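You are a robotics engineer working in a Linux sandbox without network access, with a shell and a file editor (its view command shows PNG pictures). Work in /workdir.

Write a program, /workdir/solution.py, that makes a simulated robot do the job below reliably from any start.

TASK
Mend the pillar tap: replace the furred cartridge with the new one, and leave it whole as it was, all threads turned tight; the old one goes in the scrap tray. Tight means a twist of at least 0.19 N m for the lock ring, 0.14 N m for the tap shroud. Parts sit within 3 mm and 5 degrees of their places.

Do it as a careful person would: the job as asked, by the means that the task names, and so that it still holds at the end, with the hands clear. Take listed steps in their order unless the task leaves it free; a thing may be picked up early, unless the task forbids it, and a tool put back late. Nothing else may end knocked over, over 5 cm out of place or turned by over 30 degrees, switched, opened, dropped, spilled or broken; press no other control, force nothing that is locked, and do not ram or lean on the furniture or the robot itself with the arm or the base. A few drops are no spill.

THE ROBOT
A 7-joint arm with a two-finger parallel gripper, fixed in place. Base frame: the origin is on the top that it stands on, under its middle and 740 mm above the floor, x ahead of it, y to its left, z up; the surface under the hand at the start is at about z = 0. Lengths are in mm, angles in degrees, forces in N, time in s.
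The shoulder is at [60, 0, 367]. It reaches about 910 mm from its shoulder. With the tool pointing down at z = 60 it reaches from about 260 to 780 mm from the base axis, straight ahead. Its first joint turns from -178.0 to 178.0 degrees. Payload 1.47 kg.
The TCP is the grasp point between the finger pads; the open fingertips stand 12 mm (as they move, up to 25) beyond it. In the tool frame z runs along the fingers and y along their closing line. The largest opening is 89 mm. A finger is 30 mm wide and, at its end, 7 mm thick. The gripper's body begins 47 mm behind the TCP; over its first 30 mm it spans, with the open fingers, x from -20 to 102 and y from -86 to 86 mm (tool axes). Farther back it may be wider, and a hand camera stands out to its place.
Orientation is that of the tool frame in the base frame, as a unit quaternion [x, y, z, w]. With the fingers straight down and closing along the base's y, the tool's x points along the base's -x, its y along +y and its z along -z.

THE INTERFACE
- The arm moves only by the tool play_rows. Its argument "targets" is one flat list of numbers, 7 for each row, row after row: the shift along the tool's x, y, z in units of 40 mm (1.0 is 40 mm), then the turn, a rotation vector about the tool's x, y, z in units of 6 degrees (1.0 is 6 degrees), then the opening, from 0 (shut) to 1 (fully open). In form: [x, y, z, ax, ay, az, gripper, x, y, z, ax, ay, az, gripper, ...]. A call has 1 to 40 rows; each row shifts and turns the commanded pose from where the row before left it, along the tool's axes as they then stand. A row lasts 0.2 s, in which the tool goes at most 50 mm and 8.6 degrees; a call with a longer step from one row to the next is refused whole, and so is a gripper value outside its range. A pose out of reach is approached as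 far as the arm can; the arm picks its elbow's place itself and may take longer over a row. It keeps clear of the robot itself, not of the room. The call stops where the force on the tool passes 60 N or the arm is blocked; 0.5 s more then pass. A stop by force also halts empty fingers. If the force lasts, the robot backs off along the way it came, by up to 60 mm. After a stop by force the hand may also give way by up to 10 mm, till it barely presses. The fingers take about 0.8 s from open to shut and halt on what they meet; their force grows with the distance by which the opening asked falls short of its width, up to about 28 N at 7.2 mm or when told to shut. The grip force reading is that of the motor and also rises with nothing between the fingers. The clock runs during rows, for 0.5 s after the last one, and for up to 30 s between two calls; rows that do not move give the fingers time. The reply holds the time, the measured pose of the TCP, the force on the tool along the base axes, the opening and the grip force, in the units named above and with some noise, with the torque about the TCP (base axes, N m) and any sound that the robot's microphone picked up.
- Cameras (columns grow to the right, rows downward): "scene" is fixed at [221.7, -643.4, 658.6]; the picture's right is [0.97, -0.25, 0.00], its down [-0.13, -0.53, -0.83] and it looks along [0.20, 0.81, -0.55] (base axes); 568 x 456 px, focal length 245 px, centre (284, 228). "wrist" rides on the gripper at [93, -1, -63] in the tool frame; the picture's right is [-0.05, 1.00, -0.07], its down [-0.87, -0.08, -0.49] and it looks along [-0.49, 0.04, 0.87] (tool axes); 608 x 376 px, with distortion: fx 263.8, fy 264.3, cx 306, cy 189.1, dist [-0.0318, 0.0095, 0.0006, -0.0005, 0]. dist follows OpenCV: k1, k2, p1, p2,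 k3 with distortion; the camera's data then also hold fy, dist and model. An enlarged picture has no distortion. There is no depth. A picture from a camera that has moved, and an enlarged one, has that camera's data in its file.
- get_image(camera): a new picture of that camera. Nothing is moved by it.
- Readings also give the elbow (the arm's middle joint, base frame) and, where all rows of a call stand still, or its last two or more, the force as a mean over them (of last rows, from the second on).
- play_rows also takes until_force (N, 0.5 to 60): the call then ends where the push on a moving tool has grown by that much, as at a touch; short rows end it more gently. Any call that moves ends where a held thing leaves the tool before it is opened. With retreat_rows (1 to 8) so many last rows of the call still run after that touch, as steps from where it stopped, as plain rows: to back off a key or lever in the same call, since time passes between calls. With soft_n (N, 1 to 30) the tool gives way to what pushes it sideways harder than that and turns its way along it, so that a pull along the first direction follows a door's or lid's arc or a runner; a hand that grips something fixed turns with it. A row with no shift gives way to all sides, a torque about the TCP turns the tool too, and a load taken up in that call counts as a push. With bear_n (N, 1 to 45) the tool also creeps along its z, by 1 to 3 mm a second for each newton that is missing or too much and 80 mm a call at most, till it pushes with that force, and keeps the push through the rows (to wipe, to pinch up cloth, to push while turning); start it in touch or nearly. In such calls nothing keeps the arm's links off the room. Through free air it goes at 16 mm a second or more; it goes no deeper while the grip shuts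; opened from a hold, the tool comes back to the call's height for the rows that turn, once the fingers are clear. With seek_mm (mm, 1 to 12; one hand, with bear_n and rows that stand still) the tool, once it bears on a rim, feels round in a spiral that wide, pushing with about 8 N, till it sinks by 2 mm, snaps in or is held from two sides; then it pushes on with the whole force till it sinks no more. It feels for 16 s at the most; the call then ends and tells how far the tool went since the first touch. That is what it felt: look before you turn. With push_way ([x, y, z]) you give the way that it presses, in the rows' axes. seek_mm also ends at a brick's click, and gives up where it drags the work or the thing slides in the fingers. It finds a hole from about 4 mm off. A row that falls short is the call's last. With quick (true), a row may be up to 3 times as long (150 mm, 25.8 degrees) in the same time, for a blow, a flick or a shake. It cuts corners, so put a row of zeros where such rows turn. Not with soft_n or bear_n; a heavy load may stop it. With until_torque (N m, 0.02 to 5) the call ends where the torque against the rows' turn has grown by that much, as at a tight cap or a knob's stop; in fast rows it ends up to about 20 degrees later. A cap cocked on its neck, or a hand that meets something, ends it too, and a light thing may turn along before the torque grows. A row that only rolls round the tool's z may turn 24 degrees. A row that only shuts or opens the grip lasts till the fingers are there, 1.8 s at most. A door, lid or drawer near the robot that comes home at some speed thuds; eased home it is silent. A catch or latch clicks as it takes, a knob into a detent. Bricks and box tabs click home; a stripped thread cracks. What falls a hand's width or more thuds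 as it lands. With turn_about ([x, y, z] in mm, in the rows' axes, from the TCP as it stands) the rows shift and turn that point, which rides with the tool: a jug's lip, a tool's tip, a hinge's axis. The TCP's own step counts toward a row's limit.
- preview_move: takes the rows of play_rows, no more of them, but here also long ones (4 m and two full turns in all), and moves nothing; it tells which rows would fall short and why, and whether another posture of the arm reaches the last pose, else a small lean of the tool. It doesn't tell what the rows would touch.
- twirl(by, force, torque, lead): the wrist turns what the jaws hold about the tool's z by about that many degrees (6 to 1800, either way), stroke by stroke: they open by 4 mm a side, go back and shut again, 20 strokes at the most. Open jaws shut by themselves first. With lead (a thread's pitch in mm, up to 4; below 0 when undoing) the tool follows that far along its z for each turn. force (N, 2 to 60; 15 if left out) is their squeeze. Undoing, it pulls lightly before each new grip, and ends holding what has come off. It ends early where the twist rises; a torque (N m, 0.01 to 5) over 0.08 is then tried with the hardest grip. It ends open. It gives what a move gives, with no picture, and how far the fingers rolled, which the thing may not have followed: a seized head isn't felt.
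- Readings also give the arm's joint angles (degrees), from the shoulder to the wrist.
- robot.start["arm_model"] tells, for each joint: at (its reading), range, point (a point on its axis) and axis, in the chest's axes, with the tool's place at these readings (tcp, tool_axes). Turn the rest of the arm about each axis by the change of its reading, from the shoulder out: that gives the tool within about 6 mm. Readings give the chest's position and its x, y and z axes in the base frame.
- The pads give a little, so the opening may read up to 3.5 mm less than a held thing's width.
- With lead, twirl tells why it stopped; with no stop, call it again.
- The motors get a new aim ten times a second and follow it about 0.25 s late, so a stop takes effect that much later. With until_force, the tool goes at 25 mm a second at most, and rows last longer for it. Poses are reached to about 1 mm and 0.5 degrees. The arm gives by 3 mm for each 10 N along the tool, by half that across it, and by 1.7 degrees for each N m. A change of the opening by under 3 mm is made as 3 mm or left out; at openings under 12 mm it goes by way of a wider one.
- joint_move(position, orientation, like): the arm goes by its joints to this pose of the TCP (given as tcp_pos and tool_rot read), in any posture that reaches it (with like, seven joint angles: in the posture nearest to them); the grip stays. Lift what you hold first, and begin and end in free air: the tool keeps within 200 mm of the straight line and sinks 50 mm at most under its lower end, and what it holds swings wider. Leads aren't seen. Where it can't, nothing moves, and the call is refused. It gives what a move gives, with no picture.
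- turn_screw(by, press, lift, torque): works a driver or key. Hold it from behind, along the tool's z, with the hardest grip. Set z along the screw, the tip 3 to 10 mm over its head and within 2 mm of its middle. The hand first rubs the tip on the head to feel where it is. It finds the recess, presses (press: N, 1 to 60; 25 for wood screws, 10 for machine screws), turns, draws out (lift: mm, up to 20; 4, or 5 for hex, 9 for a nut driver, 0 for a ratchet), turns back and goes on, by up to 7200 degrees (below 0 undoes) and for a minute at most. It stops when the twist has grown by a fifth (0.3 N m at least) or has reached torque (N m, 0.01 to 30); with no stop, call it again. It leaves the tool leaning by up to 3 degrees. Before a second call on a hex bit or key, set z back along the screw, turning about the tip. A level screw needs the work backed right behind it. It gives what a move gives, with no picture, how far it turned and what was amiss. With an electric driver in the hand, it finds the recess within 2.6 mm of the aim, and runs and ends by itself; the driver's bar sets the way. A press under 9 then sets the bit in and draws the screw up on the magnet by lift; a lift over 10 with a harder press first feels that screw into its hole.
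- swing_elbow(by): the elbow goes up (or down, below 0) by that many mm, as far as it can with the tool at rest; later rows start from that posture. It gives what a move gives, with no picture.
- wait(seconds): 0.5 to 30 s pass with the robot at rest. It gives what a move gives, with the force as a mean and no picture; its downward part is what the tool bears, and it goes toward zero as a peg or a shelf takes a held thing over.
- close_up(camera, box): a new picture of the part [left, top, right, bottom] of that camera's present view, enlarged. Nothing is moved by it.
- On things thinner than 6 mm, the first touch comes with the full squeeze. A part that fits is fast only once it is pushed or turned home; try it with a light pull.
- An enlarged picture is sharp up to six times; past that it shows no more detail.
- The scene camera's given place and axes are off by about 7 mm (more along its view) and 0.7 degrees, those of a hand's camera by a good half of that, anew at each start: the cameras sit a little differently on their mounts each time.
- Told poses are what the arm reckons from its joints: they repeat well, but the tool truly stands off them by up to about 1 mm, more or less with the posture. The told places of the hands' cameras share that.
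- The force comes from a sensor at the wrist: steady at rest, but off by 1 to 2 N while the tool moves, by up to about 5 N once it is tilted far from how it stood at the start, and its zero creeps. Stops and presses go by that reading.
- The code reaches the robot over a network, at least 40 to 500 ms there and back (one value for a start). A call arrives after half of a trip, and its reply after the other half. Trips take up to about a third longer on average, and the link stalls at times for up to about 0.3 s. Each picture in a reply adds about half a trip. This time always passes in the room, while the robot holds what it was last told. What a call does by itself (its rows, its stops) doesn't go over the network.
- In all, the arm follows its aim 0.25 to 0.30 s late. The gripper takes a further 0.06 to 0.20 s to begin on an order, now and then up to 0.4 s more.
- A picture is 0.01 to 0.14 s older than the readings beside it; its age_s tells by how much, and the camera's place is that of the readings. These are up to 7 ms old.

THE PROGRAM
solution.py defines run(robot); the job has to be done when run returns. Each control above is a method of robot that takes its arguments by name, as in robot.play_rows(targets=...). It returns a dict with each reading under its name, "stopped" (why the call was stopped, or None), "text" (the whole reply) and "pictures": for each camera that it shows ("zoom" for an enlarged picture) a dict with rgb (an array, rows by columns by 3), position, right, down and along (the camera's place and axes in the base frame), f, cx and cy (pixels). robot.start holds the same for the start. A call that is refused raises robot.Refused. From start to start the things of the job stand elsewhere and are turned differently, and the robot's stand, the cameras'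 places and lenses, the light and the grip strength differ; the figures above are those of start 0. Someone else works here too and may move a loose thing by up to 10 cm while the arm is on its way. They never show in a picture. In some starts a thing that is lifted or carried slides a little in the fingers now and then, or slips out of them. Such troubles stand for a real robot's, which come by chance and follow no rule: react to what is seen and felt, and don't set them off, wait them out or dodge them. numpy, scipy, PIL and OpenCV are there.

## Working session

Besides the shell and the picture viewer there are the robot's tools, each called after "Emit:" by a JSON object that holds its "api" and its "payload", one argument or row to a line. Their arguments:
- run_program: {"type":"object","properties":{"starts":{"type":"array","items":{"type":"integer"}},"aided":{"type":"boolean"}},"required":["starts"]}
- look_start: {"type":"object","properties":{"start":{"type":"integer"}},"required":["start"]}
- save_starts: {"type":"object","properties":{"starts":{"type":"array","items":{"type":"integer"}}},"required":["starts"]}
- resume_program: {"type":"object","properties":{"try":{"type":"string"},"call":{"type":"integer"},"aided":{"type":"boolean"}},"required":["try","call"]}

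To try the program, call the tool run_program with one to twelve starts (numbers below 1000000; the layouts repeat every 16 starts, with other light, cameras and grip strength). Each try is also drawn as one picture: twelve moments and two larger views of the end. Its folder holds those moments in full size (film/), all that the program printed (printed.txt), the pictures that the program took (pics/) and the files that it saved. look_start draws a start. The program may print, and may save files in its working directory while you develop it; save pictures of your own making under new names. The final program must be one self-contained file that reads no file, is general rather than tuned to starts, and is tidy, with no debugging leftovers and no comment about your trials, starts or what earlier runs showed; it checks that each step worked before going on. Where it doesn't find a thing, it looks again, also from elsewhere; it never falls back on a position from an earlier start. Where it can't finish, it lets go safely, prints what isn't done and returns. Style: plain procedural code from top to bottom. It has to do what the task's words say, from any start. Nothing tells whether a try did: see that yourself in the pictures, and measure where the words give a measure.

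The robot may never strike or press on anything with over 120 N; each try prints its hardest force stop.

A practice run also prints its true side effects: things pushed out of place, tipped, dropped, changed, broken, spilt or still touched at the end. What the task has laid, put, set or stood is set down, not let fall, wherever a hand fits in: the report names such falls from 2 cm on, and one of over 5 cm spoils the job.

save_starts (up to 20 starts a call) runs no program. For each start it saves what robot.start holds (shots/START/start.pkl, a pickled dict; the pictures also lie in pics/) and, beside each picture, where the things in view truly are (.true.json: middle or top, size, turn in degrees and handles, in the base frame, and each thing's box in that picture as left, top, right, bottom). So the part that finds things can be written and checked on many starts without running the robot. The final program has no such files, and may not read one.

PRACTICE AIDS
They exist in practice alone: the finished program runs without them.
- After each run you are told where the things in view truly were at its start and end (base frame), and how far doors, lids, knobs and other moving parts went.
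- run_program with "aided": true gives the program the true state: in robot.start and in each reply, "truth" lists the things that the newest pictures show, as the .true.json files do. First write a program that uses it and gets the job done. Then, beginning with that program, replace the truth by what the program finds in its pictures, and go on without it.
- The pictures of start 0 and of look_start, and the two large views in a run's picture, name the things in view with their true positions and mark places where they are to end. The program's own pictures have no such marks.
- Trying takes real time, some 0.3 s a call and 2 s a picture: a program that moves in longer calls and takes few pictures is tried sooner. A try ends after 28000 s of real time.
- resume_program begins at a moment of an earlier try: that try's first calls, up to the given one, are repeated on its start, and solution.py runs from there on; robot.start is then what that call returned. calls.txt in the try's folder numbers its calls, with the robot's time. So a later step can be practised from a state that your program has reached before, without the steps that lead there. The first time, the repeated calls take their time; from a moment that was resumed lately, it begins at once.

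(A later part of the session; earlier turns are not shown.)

View /tmp/scenes.png

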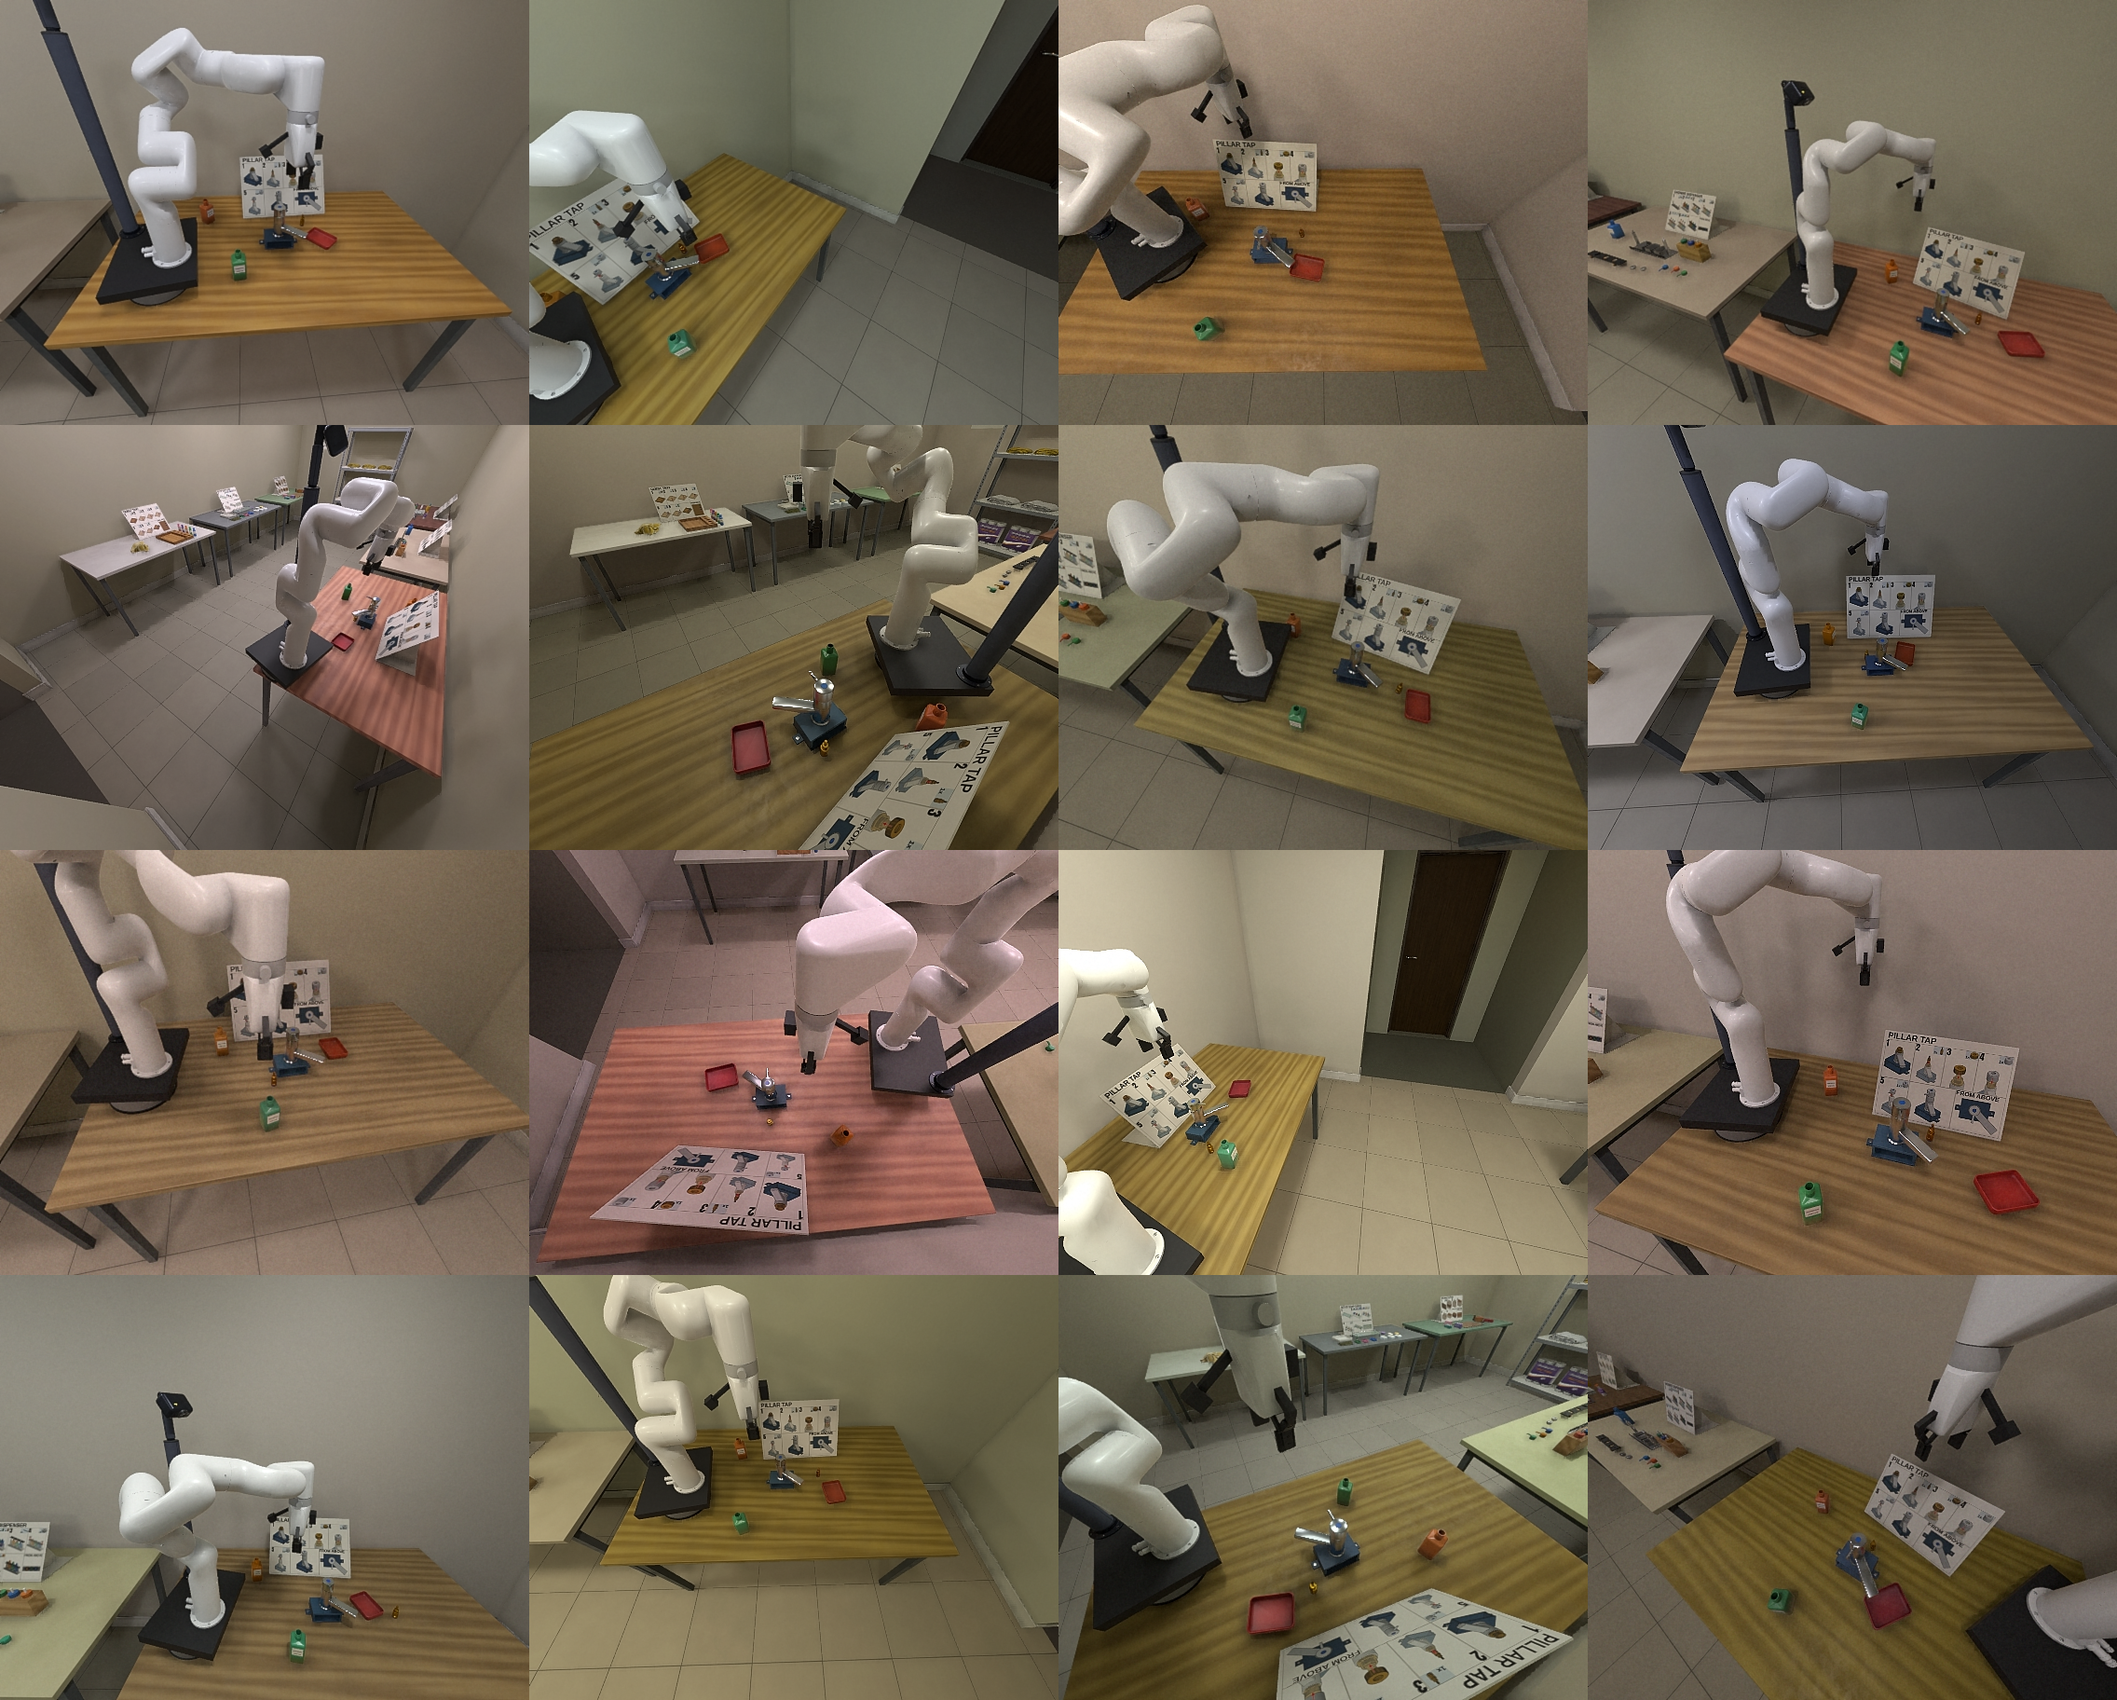

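View /tmp/wrists.png

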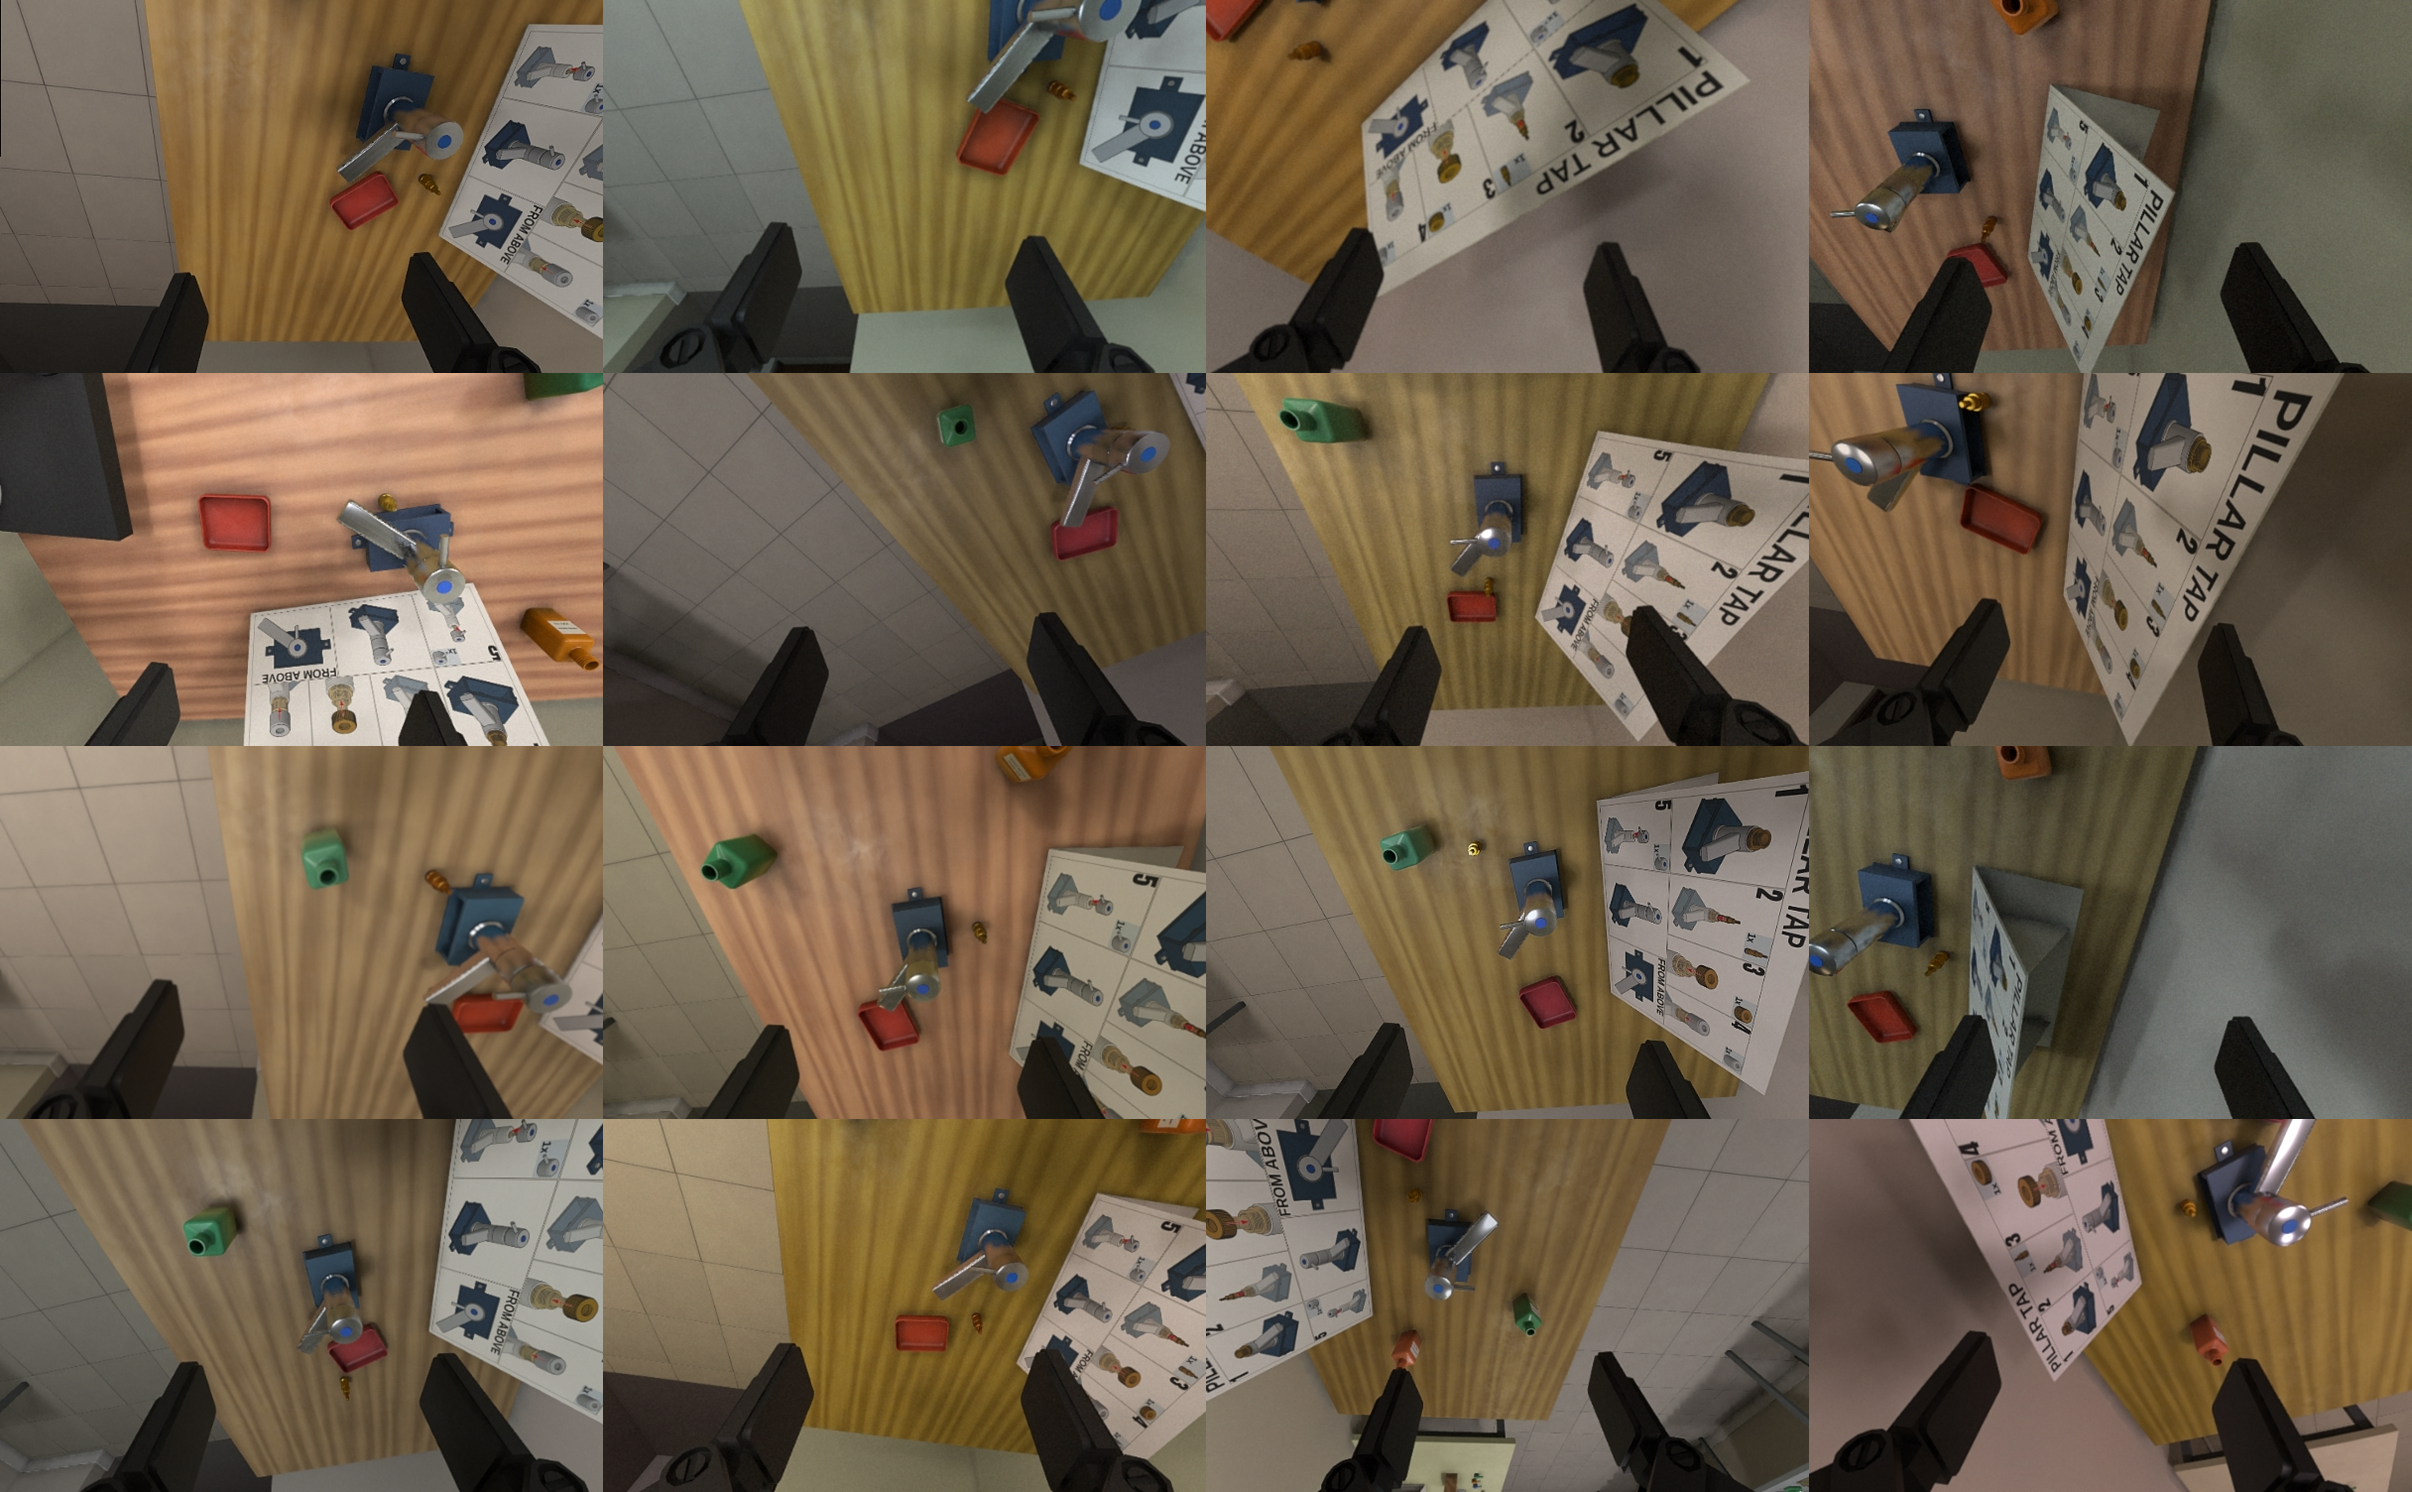

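```bash
mkdir -p /workdir/dev; cd /workdir; cat > dev/base.py <<'EOF'
import numpy as np, cv2, pickle
from scipy.spatial.transform import Rotation as Rot

S = {}

def note(r):
    S['r'] = r
    return r

def pose(r=None):
    r = r or S['r']
    return np.array(r['tcp_pos'], float), Rot.from_quat(r['tool_rot']).as_matrix()

def down(yaw, tilt=0.0):
    """tool pointing down; camera sits on the side -(cos yaw, sin yaw); tilt>0 leans tool z toward +yaw dir"""
    R = Rot.from_euler('z', yaw, degrees=True).as_matrix() @ np.diag([-1., 1., -1.])
    return R @ Rot.from_euler('y', -tilt, degrees=True).as_matrix()

def rows_to(p0, R0, p1, R1, g, step=40., turn=7.):
    rv = Rot.from_matrix(R0.T @ R1).as_rotvec(degrees=True)
    n = int(max(1, np.ceil(np.linalg.norm(p1 - p0) / step), np.ceil(np.linalg.norm(rv) / turn)))
    out = []
    for i in range(n):
        Ri = R0 @ Rot.from_rotvec(rv * i / n, degrees=True).as_matrix()
        out.append([*(Ri.T @ (p1 - p0) / n / 40), *(rv / n / 6), g])
    return out

def play(rows, **kw):
    for i in range(0, len(rows), 40):
        r = note(S['robot'].play_rows(targets=[float(v) for row in rows[i:i + 40] for v in row], **kw))
        if r['stopped']:
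            break
    return r

def show(tag, r=None):
    r = r or S['r']
    p, R = pose(r)
    extra = [l for l in r['text'].split('\n') if l.split(':')[0] not in ('t','tcp_pos','tool_rot','wrist_force','wrist_torque','width','finger_force','joint angles','elbow','chest position','chest axes')]
    print(tag, 't', r['t'], 'p', p, 'yaw %.1f' % np.degrees(np.arctan2(-R[1,0], -R[0,0])), 'z', R[:,2].round(3), 'F', r['wrist_force'], 'T', r['wrist_torque'], 'w', r['width'], 'ff', r['finger_force'], 'J', r['joint angles'], 'stop', r['stopped'], extra, list(r.get('pictures', {})))

def go(p, R=None, g=None, step=40., turn=7., **kw):
    p0, R0 = pose()
    if g is not None: S['g'] = g
    return play(rows_to(p0, R0, np.array(p, float), R0 if R is None else R, S['g'], step, turn), **kw)

def project(cam, P):
    d = np.atleast_2d(P) - cam['position']
    x = d @ cam['right'] / (d @ cam['along']); y = d @ cam['down'] / (d @ cam['along'])
    if 'dist' in cam:
        k1, k2, p1, p2, k3 = cam['dist']
        r2 = x * x + y * y
        k = 1 + k1 * r2 + k2 * r2 ** 2 + k3 * r2 ** 3
        x, y = x * k + 2 * p1 * x * y + p2 * (r2 + 2 * x * x), y * k + p1 * (r2 + 2 * y * y) + 2 * p2 * x * y
    return np.stack([cam['f'] * x + cam['cx'], cam.get('fy', cam['f']) * y + cam['cy']], -1)

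def init(robot):
    S['robot'] = robot; note(robot.start); S['g'] = 1.0; S['n'] = 0
    r = robot.start
    if 'wrist' not in r.get('pictures', {}):
        r = note(robot.get_image(camera='wrist'))
    c = r['pictures']['wrist']
    p, R = pose(r)
    S['cam'] = dict(c, position=R.T @ (c['position'] - p), right=R.T @ c['right'], down=R.T @ c['down'], along=R.T @ c['along'])

def wrist_now():
    p, R = pose(); c = S['cam']
    return dict(c, position=p + R @ c['position'], right=R @ c['right'], down=R @ c['down'], along=R @ c['along'])

def zoom(P, half, tag=None):
    c = wrist_now()
    u, v = project(c, np.array(P, float))[0]
    h = half * c['f'] / ((np.array(P) - c['position']) @ c['along'])
    box = [int(max(0, u - h)), int(max(0, v - h)), int(min(608, u + h)), int(min(376, v + h))]
    r = note(S['robot'].close_up(camera='wrist', box=box))
    z = r['pictures']['zoom']
    print('zoom', tag, box, z['rgb'].shape, z['f'], z['cx'], z['cy'], z['along'], c['along'])
    if tag:
        pickle.dump(dict(r), open(tag + '.pkl', 'wb'))
    return z

def truth(name, r=None):
    r = r or S['r']
    t = r['truth']
    t = t['things'] if isinstance(t, dict) else t
    return [x for x in t if x['name'] == name and 'centre' in x][0]
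EOF
cat > dev/e1.py <<'EOF'
def run(robot):
    init(robot)
    print(robot.start['truth'])
    print([m for m in dir(robot) if not m.startswith('_')])
    show('start')
    go([470, 100, 330], down(80, 25)); show('leaf')
    r = note(robot.get_image(camera='wrist')); show('img')
    print(r['truth'])
    for box in ([100,0,300,150],[280,0,480,150],[100,120,300,270],[280,120,480,270],[60,0,540,300]):
        r = note(robot.close_up(camera='wrist', box=box)); show('cu')
        z = r['pictures']['zoom']; print({k: (v if k != 'rgb' else v.shape) for k, v in z.items()})
    go([430, 89, 240], down(0, 0)); show('tap')
    zoom([468, 89, 130], 70, 'a')
    go([400, 89, 180], down(0, 30)); show('tap')
    zoom([468, 89, 130], 70, 'b')
    go([430, 89, 260], down(0, 0)); show('tap')
    go([600, 130, 260], down(45, 0)); show('cart')
    zoom([614, 179, 32], 45, 'c')
EOF
cat dev/base.py dev/e1.py > solution.py
```

```text
(no output)
```

Emit:
{"api": "run_program", "payload": {
  "starts": [0],
  "aided": true
}}

```text
start 0: the program crashed; ended at 4 s after 2 calls; force stops 0; side effects: none; picture: runs/002_start0/film.png
truly, at the start (base frame, mm): new cartridge middle [614.0, 179.0, 32.0], turned -95.0 degrees; tap shroud middle [468.0, 89.0, 128.0], turned 137.0 degrees; tap head middle [465.0, 72.0, 162.0], turned -10.0 degrees; scrap tray top [652.0, 56.0, 4.0], turned 122.0 degrees; shampoo flask middle [277.0, -57.0, 60.0], turned -4.0 degrees; scrap tray middle [652.0, 56.0, 11.0], turned 122.0 degrees
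truly, at the end (base frame, mm): new cartridge middle [614.0, 179.0, 32.0], turned -95.0 degrees; tap shroud middle [468.0, 89.0, 128.0], turned 137.0 degrees; tap head middle [465.0, 72.0, 162.0], turned -10.0 degrees; scrap tray top [652.0, 56.0, 4.0], turned 122.0 degrees; leaflet middle [571.0, 366.0, 132.0], turned -8.0 degrees; shampoo flask middle [277.0, -57.0, 60.0], turned -4.0 degrees; scrap tray middle [652.0, 56.0, 11.0], turned 122.0 degrees
[{'name': 'new cartridge', 'centre': [614.0, 179.0, 32.0], 'size': [21.0, 21.0, 64.0], 'yaw': -95.0, 'tilt': 0, 'foot_top_z': [0.0, 64.0]}, {'name': 'tap shroud', 'centre': [468.0, 89.0, 128.0], 'size': [46.0, 46.0, 33.0], 'yaw': 137.0, 'tilt': 0, 'foot_top_z': [112.0, 145.0]}, {'name': 'tap head', 'centre': [465.0, 72.0, 162.0], 'size': [47.0, 82.0, 34.0], 'yaw': -10.0, 'tilt': 0, 'foot_top_z': [145.0, 180.0]}, {'name': 'scrap tray', 'top': [652.0, 56.0, 4.0], 'size': [115.0, 80.0], 'yaw': 122.0}, {'name': 'shampoo flask', 'centre': [277.0, -57.0, 60.0], 'size': [50.0, 50.0, 120.0], 'yaw': -4.0, 'tilt': 0, 'foot_top_z': [0.0, 120.0]}, {'name': 'scrap tray', 'centre': [652.0, 56.0, 11.0], 'size': [121.0, 86.0, 23.0], 'yaw': 122.0, 'tilt': 0, 'foot_top_z': [0.0, 23.0]}]
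['Refused', 'start']
start t 0.0 p [455.4 -85.1 383.2] yaw -0.1 z [ 0.002 -0.    -1.   ] F [0.0, 0.0, -0.2] T [-0.01, -0.01, 0.0] w 88.8 ff 0.1 J [-98.0, -47.4, 62.3, 119.5, 40.8, 87.9, 132.6] stop None [] ['scene', 'wrist']
leaf t 3.1 p [469.3 100.5 330.1] yaw 80.2 z [ 0.073  0.411 -0.909] F [0.2, -0.1, 0.0] T [0.01, 0.02, 0.01] w 88.8 ff 0.0 J [-69.2, -31.5, 61.3, 131.0, 54.3, 75.8, 68.4] stop None ["joints allow a turn about the tool's z of: [120.0, -250.0]"] []
Traceback (most recent call last):
  File "solution.py", line 92, in run
    r = note(robot.get_image(camera='wrist')); show('img')
                                               ~~~~^^^^^^^
  File "solution.py", line 37, in show
    p, R = pose(r)
           ~~~~^^^
  File "solution.py", line 12, in pose
    return np.array(r['tcp_pos'], float), Rot.from_quat(r['tool_rot']).as_matrix()
                    ~^^^^^^^^^^^
KeyError: 'tcp_pos'
```

```bash
cd /workdir; ls runs runs/*; python3 - <<'EOF'
s=open('dev/base.py').read()
s=s.replace("""def note(r):
    S['r'] = r
    return r""","""def note(r):
    if 'tcp_pos' in r:
        S['r'] = r
    return r""")
open('dev/base.py','w').write(s)
s=open('dev/e1.py').read()
s=s.replace("    print(robot.start['truth'])\n","").replace("print(r['truth'])","print(list(r), r['text'])")
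open('dev/e1.py','w').write(s)
EOF
cat dev/base.py dev/e1.py > solution.py
```

```text
runs:
002_start0

runs/002_start0:
calls.txt
film
film.png
pics
printed.txt
solution.py
```

Emit:
{"api": "run_program", "payload": {
  "starts": [0],
  "aided": true
}}

```text
start 0: the program ran to its end; ended at 21 s after 14 calls; force stops 0; side effects: none; picture: runs/003_start0/film.png
truly, at the start (base frame, mm): new cartridge middle [614.0, 179.0, 32.0], turned -95.0 degrees; tap shroud middle [468.0, 89.0, 128.0], turned 137.0 degrees; tap head middle [465.0, 72.0, 162.0], turned -10.0 degrees; scrap tray top [652.0, 56.0, 4.0], turned 122.0 degrees; shampoo flask middle [277.0, -57.0, 60.0], turned -4.0 degrees; scrap tray middle [652.0, 56.0, 11.0], turned 122.0 degrees
truly, at the end (base frame, mm): new cartridge middle [614.0, 179.0, 32.0], turned -95.0 degrees; tap shroud middle [468.0, 89.0, 128.0], turned 137.0 degrees; tap head middle [465.0, 72.0, 162.0], turned -10.0 degrees; scrap tray top [652.0, 56.0, 4.0], turned 122.0 degrees; scrap tray middle [652.0, 56.0, 11.0], turned 122.0 degrees; leaflet middle [571.0, 366.0, 132.0], turned -8.0 degrees; shampoo flask middle [277.0, -57.0, 60.0], turned -4.0 degrees
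wn': array([0.1809, 0.5627, 0.8066]), 'along': array([ 0.1022,  0.805 , -0.5844]), 'f': 653.8, 'cx': 570.9, 'cy': 174.1, 'age_s': 0.053, 'rgb': (378, 608, 3)}
cu t 3.1 p [469.3 100.5 330.1] yaw 80.2 z [ 0.073  0.411 -0.909] F [0.2, -0.1, 0.0] T [0.01, 0.02, 0.01] w 88.8 ff 0.0 J [-69.2, -31.5, 61.3, 131.0, 54.3, 75.8, 68.4] stop None ["joints allow a turn about the tool's z of: [120.0, -250.0]"] []
{'position': array([451.6,  -8.2, 348.7]), 'right': array([-0.9782,  0.1883,  0.088 ]), 'down': array([0.1809, 0.5627, 0.8066]), 'along': array([ 0.1023,  0.805 , -0.5844]), 'f': 655.5, 'cx': 116.8, 'cy': 174.1, 'age_s': 0.05, 'rgb': (378, 608, 3)}
cu t 3.1 p [469.3 100.5 330.1] yaw 80.2 z [ 0.073  0.411 -0.909] F [0.2, -0.1, 0.0] T [0.01, 0.02, 0.01] w 88.8 ff 0.0 J [-69.2, -31.5, 61.3, 131.0, 54.3, 75.8, 68.4] stop None ["joints allow a turn about the tool's z of: [120.0, -250.0]"] []
{'position': array([451.6,  -8.2, 348.7]), 'right': array([-0.9782,  0.1883,  0.088 ]), 'down': array([0.181 , 0.5627, 0.8066]), 'along': array([ 0.1023,  0.805 , -0.5844]), 'f': 324.1, 'cx': 311.0, 'cy': 238.6, 'age_s': 0.037, 'rgb': (378, 608, 3)}
tap t 9.7 p [430.5  89.3 239.7] yaw -0.1 z [ 0.     0.008 -1.   ] F [-0.2, 0.2, 0.0] T [-0.01, -0.04, 0.0] w 88.8 ff 0.1 J [-73.7, -59.8, 75.5, 137.7, 59.6, 77.1, 148.2] stop None ["joints allow a turn about the tool's z of: [30.0, -360.0]"] []
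zoom a [212, 137, 384, 310] (378, 608, 3) 572.8 321.3 113.3 [ 0.4924  0.0467 -0.8692] [ 0.49176837  0.04675861 -0.86943501]
tap t 13.1 p [398.9  88.4 180.3] yaw 0.1 z [ 0.5   -0.004 -0.866] F [0.1, -0.2, -0.4] T [0.0, -0.01, 0.01] w 88.8 ff 0.1 J [-10.8, -8.8, 49.5, 168.4, 63.6, -13.6, 154.2] stop None ["joints allow a turn about the tool's z of: [30.0, -30.0]"] []
zoom b [203, 147, 403, 347] (378, 608, 3) 493.4 309.4 78.9 [ 0.8606  0.0372 -0.508 ] [ 0.86089929  0.03793407 -0.50729987]
tap t 17.5 p [430.6  89.4 259.1] yaw -0.0 z [-0.004  0.    -1.   ] F [0.2, 0.0, 0.1] T [-0.01, 0.03, 0.0] w 88.8 ff 0.1 J [136.3, -43.1, -96.5, 112.8, 133.6, -69.4, 57.9] stop None ["joints allow a turn about the tool's z of: [150.0, -250.0]"] []
cart t 20.1 p [599.  130.  260.5] yaw 45.0 z [ 0.004 -0.    -1.   ] F [0.3, 0.0, 0.0] T [0.01, 0.03, 0.01] w 88.8 ff 0.1 J [175.5, -71.9, -102.0, 42.5, 110.7, -95.3, -7.9] stop None ["joints allow a turn about the tool's z of: [180.0, -160.0]"] []
zoom c [278, 131, 352, 204] (378, 608, 3) 1363.6 257.2 300.7 [ 0.3246  0.3766 -0.8677] [ 0.32252211  0.37639283 -0.86847433]
```

```bash
cd /workdir; head -c 1800 runs/003_start0/printed.txt; ls runs/003_start0 runs/003_start0/pics; cat runs/003_start0/calls.txt | cut -c1-200; cat > dev/mont.py <<'EOF'
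import sys
from PIL import Image, ImageDraw
def mont(files, cols, out='/tmp/m.png', scale=1.0, crop=None, label=True):
    ims=[Image.open(f).convert('RGB') if isinstance(f,str) else Image.fromarray(f) for f in files]
    if crop: ims=[i.crop(crop) for i in ims]
    if scale!=1: ims=[i.resize((int(i.width*scale),int(i.height*scale)),Image.LANCZOS) for i in ims]
    w=max(i.width for i in ims);h=max(i.height for i in ims)
    W=Image.new('RGB',(w*cols,h*((len(ims)+cols-1)//cols)))
    for k,i in enumerate(ims):
        W.paste(i,(w*(k%cols),h*(k//cols)))
        if label: ImageDraw.Draw(W).text((w*(k%cols)+2,h*(k//cols)+2),(label[k] if isinstance(label,list) else files[k].split('/')[-1] if isinstance(files[k],str) else str(k)),fill=(255,255,0))
    W.save(out)
if __name__=='__main__':
    mont(sys.argv[3:],int(sys.argv[1]),scale=float(sys.argv[2]))
EOF
python3 dev/mont.py 3 1 $(ls runs/003_start0/pics/*.png | grep -v 000_)
```

```text
['Refused', 'start']
start t 0.0 p [455.4 -85.1 383.2] yaw -0.1 z [ 0.002 -0.    -1.   ] F [0.0, 0.0, -0.2] T [-0.01, -0.01, 0.0] w 88.8 ff 0.1 J [-98.0, -47.4, 62.3, 119.5, 40.8, 87.9, 132.6] stop None [] ['scene', 'wrist']
leaf t 3.1 p [469.3 100.5 330.1] yaw 80.2 z [ 0.073  0.411 -0.909] F [0.2, -0.1, 0.0] T [0.01, 0.02, 0.01] w 88.8 ff 0.0 J [-69.2, -31.5, 61.3, 131.0, 54.3, 75.8, 68.4] stop None ["joints allow a turn about the tool's z of: [120.0, -250.0]"] []
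img t 3.1 p [469.3 100.5 330.1] yaw 80.2 z [ 0.073  0.411 -0.909] F [0.2, -0.1, 0.0] T [0.01, 0.02, 0.01] w 88.8 ff 0.0 J [-69.2, -31.5, 61.3, 131.0, 54.3, 75.8, 68.4] stop None ["joints allow a turn about the tool's z of: [120.0, -250.0]"] []
['stopped', 'text', 'taken', 'truth', 'pictures'] taken
cu t 3.1 p [469.3 100.5 330.1] yaw 80.2 z [ 0.073  0.411 -0.909] F [0.2, -0.1, 0.0] T [0.01, 0.02, 0.01] w 88.8 ff 0.0 J [-69.2, -31.5, 61.3, 131.0, 54.3, 75.8, 68.4] stop None ["joints allow a turn about the tool's z of: [120.0, -250.0]"] []
{'position': array([451.6,  -8.2, 348.7]), 'right': array([-0.9782,  0.1883,  0.088 ]), 'down': array([0.181 , 0.5627, 0.8066]), 'along': array([ 0.1023,  0.805 , -0.5845]), 'f': 644.3, 'cx': 568.9, 'cy': 472.9, 'age_s': 0.039, 'rgb': (378, 608, 3)}
cu t 3.1 p [469.3 100.5 330.1] yaw 80.2 z [ 0.073  0.411 -0.909] F [0.2, -0.1, 0.0] T [0.01, 0.02, 0.01] w 88.8 ff 0.0 J [-69.2, -31.5, 61.3, 131.0, 54.3, 75.8, 68.4] stop None ["joints allow a turn about the tool's z of: [120.0, -250.0]"] []
{'position': array([451.6,  -8.2, 348.7]), 'right': array([-0.9782,  0.1883,  0.088 ]), 'down': array([0.1809, 0.5627, 0.8066]), 'along': array([ 0.1022,  0.805 , -0.5845]), 'f': 645.0, 'cx': 118.1, 'cy': 472.9, 'age_s': 0.046, 'rgb': (378, 608, 3)}
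cu t 3.1 p [469.3 100.5 330.1] yaw 80.2 z [ runs/003_start0:
a.pkl
b.pkl
c.pkl
calls.txt
film
film.png
pics
printed.txt
solution.py

runs/003_start0/pics:
000_scene.json
000_scene.png
000_wrist.json
000_wrist.png
002_wrist.json
002_wrist.png
003_zoom.json
003_zoom.png
004_zoom.json
004_zoom.png
005_zoom.json
005_zoom.png
007_zoom.json
007_zoom.png
008_zoom.json
008_zoom.png
010_zoom.json
010_zoom.png
013_zoom.json
013_zoom.png
017_zoom.json
017_zoom.png
1 3.1 s play_rows
2 3.5 s get_image
3 4.0 s close_up
4 4.6 s close_up
5 5.1 s close_up
6 5.7 s close_up
7 6.2 s close_up
8 9.7 s play_rows
9 10.0 s close_up
10 13.1 s play_rows
11 13.4 s close_up
12 17.5 s play_rows
13 20.1 s play_rows
14 20.4 s close_up
```

View /tmp/m.png

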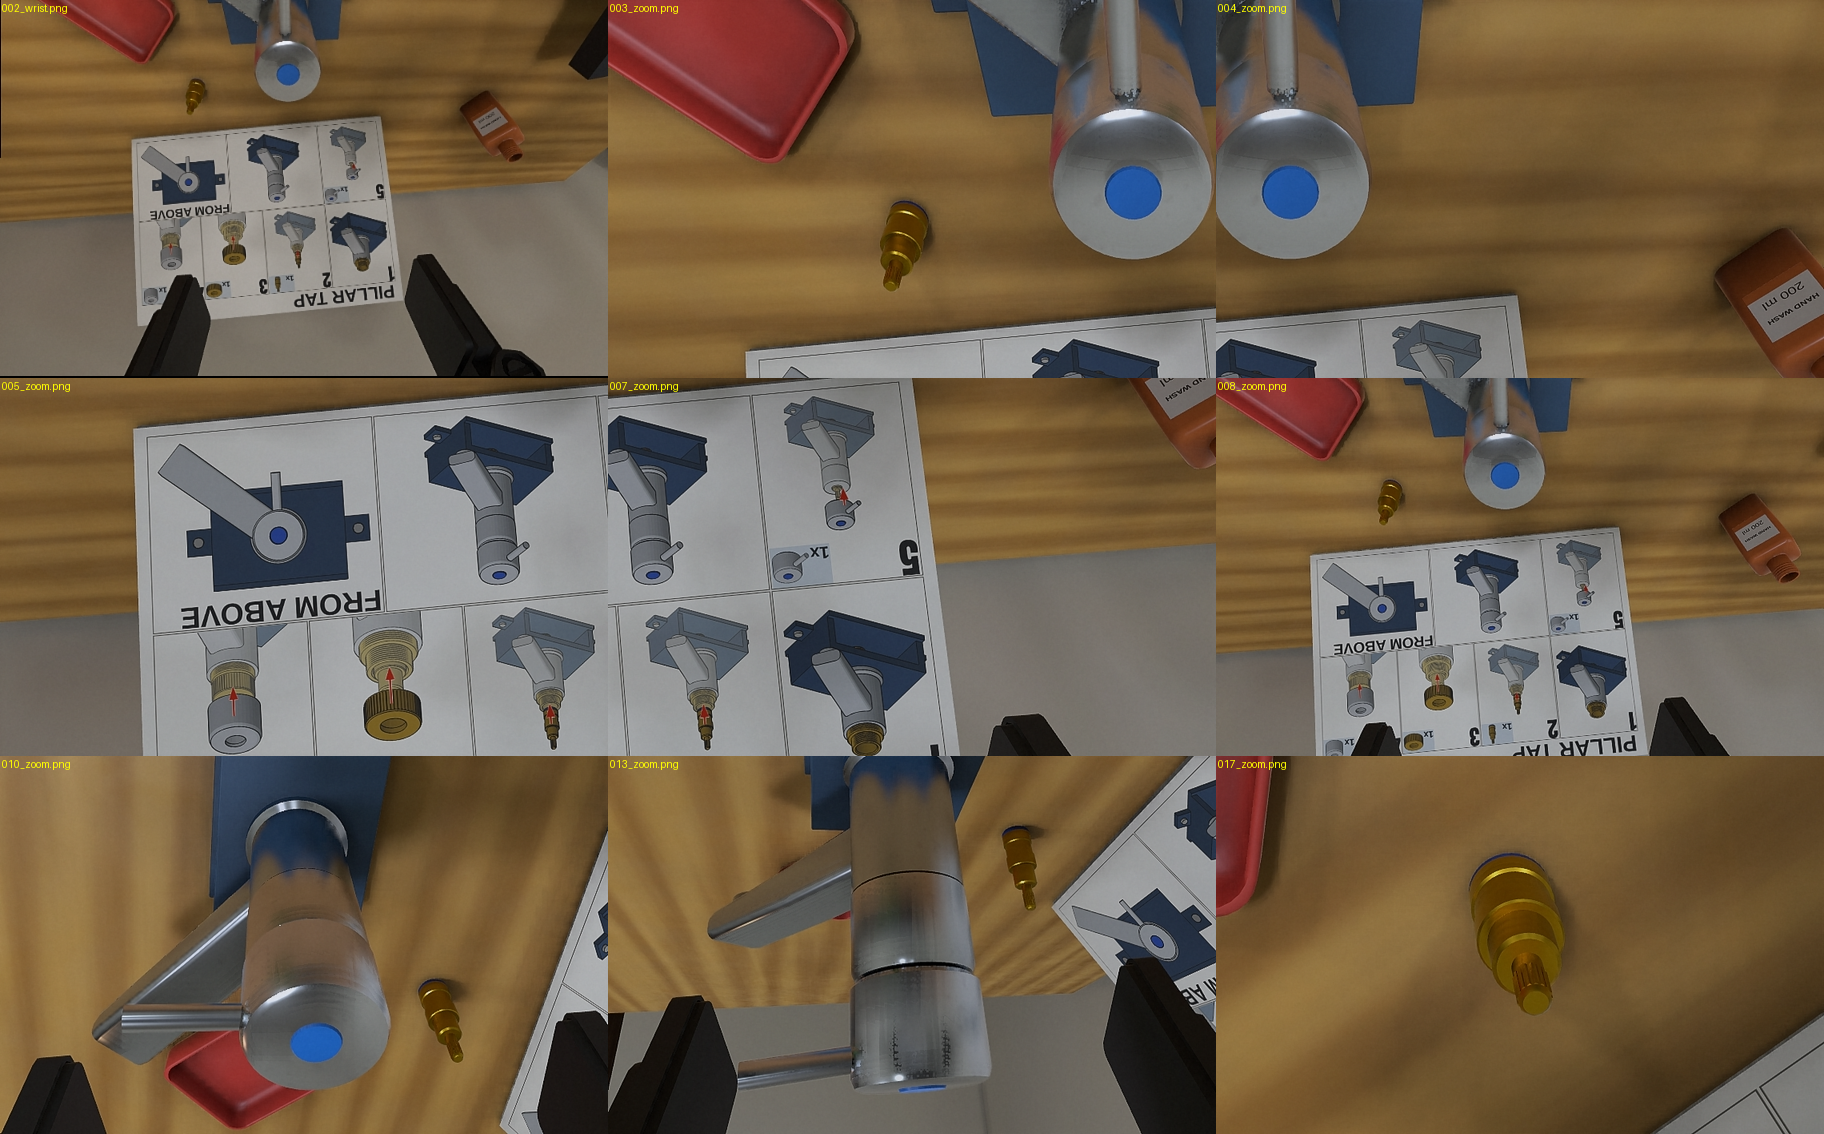

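```bash
cd /workdir; python3 - <<'EOF'
s=open('dev/base.py').read()
s=s.replace("    print('zoom', tag, box, z['rgb'].shape, z['f'], z['cx'], z['cy'], z['along'], c['along'])\n","    if 'truth' in r: print('  truth', [(t['name'],t['centre'],t['size'],t['yaw'],t['tilt'],t['foot_top_z']) for t in r['truth'] if 'centre' in t and t['name'].split()[-1] not in ('tray','flask','leaflet')])\n")
s=s.replace("'chest position','chest axes')]","'chest position','chest axes',\"joints allow a turn about the tool's z of\")]")
s=s.replace("'J', r['joint angles'], 'stop', r['stopped'], extra, list(r.get('pictures', {})))","'J', np.round(r['joint angles']).astype(int), r['stopped'] or '', extra or '')")
s+='''
def grip(g, n=1):
    S['g'] = g
    return play([[0,0,0,0,0,0,g]] * n)
'''
open('dev/base.py','w').write(s)
EOF
cat > dev/e2.py <<'EOF'
def run(robot):
    init(robot)
    X, Y = 468, 89
    note(robot.joint_move(position=[X, Y, 300], orientation=list(Rot.from_matrix(down(80)).as_quat()), like=[11, 0, 0, 110, 0, 70, 111])); show('jm')
    go([X, Y, 215], down(80), 0.8); show('above')
    zoom([X, Y, 170], 45)
    go([X, Y, 166], down(80), step=20); show('at')
    grip(0); show('grip')
    zoom([X, Y, 160], 45)
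    for i in range(4):
        play([[0,0,-1/40,0,0,0,0]]*3); show('pull')
    go([X, Y, 230], down(80), step=10); show('up')
    zoom([X, Y, 150], 45)
    robot.get_image(camera='wrist')
    go([X-60, Y-150, 230], down(80))
    go([X-60, Y-150, 40], down(80)); show('low')
    go([X-60, Y-150, 10], down(80), step=2, until_force=3); show('touch')
    grip(0.75); show('open')
    go([X-60, Y-150, 70], down(80))
    zoom([X-60, Y-150, 20], 45)
    go([X-60, Y-150, 230], down(80))
    go([X, Y, 230], down(80))
    go([X, Y, 190], down(80))
    zoom([X, Y, 145], 40)
    go([X, Y, 134], down(80), step=20); show('at shroud')
    r = note(robot.twirl(by=-1500, force=25, lead=-2)); show('twirl'); print(list(r))
    zoom([X, Y, 135], 45)
EOF
cat dev/base.py dev/e2.py > solution.py
```

```text
(no output)
```

Emit:
{"api": "run_program", "payload": {
  "starts": [0],
  "aided": true
}}

```text
start 0: the program ran to its end; ended at 63 s after 26 calls; force stops 0; side effects: tap shroud is still touched; picture: runs/004_start0/film.png
truly, at the start (base frame, mm): new cartridge middle [614.0, 179.0, 32.0], turned -95.0 degrees; tap shroud middle [468.0, 89.0, 128.0], turned 137.0 degrees; tap head middle [465.0, 72.0, 162.0], turned -10.0 degrees; scrap tray top [652.0, 56.0, 4.0], turned 122.0 degrees; shampoo flask middle [277.0, -57.0, 60.0], turned -4.0 degrees; scrap tray middle [652.0, 56.0, 11.0], turned 122.0 degrees
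truly, at the end (base frame, mm): new cartridge middle [614.0, 179.0, 32.0], turned -95.0 degrees; tap shroud middle [468.0, 89.0, 136.0], turned -93.0 degrees; tap head middle [404.0, -79.0, 17.0], turned -9.0 degrees; furred cartridge middle [468.0, 89.0, 133.0], turned -10.0 degrees; scrap tray top [652.0, 56.0, 4.0], turned 122.0 degrees; scrap tray middle [652.0, 56.0, 11.0], turned 122.0 degrees; shampoo flask middle [277.0, -57.0, 60.0], turned -4.0 degrees; leaflet middle [571.0, 366.0, 132.0], turned -8.0 degrees; hand wash flask middle [182.0, 321.0, 60.0], turned 38.0 degrees
1, 0.01, 0.01] w 47.2 ff 27.2 J [ -4  22  -4 151  11   7  82]  
touch t 25.4 p [407.8 -61.7  23.8] yaw 80.0 z [ 0.001 -0.002 -1.   ] F [0.0, 0.1, 0.1] T [0.03, 0.01, 0.0] w 47.2 ff 27.6 J [ -5  26  -2 150  12   4  81] stopped in row 11: the force on the tool changed by as much as was asked; the commanded pose now lies on the row's line, as far along as the tool got ["stopped in row 11: the force on the tool changed by as much as was asked; the commanded pose now lies on the row's line, as far along as the tool got"]
open t 26.9 p [407.8 -61.7  23.8] yaw 80.0 z [ 0.001 -0.002 -1.   ] F [0.0, 0.1, 0.0] T [-0.01, 0.0, 0.0] w 66.8 ff 0.0 J [ -5  26  -2 150  12   4  81]  ['mean force: [0.09, 0.21, 0.02]']
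  truth [('new cartridge', [614.0, 179.0, 32.0], [21.0, 21.0, 64.0], -95.0, 0, [0.0, 64.0]), ('tap shroud', [468.0, 89.0, 128.0], [46.0, 46.0, 33.0], 137.0, 0, [112.0, 145.0]), ('tap head', [404.0, -79.0, 17.0], [47.0, 82.0, 34.0], -9.0, 0, [0.0, 34.0]), ('furred cartridge', [468.0, 89.0, 133.0], [21.0, 21.0, 64.0], -10.0, 0, [101.0, 165.0])]
  truth [('new cartridge', [614.0, 179.0, 32.0], [21.0, 21.0, 64.0], -95.0, 0, [0.0, 64.0]), ('lock ring', [468.0, 89.0, 129.0], [37.0, 37.0, 16.0], -10.0, 0, [121.0, 137.0]), ('tap shroud', [468.0, 89.0, 128.0], [46.0, 46.0, 33.0], 137.0, 0, [112.0, 145.0]), ('tap head', [404.0, -79.0, 17.0], [47.0, 82.0, 34.0], -9.0, 0, [0.0, 34.0]), ('furred cartridge', [468.0, 89.0, 133.0], [21.0, 21.0, 64.0], -10.0, 0, [101.0, 165.0])]
at shroud t 36.2 p [467.4  89.6 133. ] yaw 80.0 z [ 0.  0. -1.] F [0.1, -0.1, 0.3] T [0.03, 0.02, 0.01] w 66.8 ff 0.0 J [ 12  11   1 140   0  29 113]  
twirl t 62.2 p [469.1  88.8 142.2] yaw 30.3 z [ 0.    -0.008 -1.   ] F [-0.2, -0.1, -0.2] T [0.0, -0.02, -0.01] w 46.1 ff 27.8 J [ -46   19   56  138  -30   34 -176] it has come off its thread and is still held ['fingers rolled: -490.0', 'strokes: 3', 'stopped: it has come off its thread and is still held']
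['stopped', 'text', 't', 'tcp_pos', 'tool_rot', 'wrist_force', 'wrist_torque', 'width', 'finger_force', 'joint angles', 'elbow', 'chest position', 'chest axes', 'fingers rolled', 'strokes', 'truth', 'pictures']
  truth [('new cartridge', [614.0, 179.0, 32.0], [21.0, 21.0, 64.0], -95.0, 0, [0.0, 64.0]), ('tap shroud', [468.0, 89.0, 136.0], [46.0, 46.0, 33.0], -93.0, 0, [120.0, 153.0]), ('tap head', [404.0, -79.0, 17.0], [47.0, 82.0, 34.0], -9.0, 0, [0.0, 34.0]), ('furred cartridge', [468.0, 89.0, 133.0], [21.0, 21.0, 64.0], -10.0, 0, [101.0, 165.0])]
```

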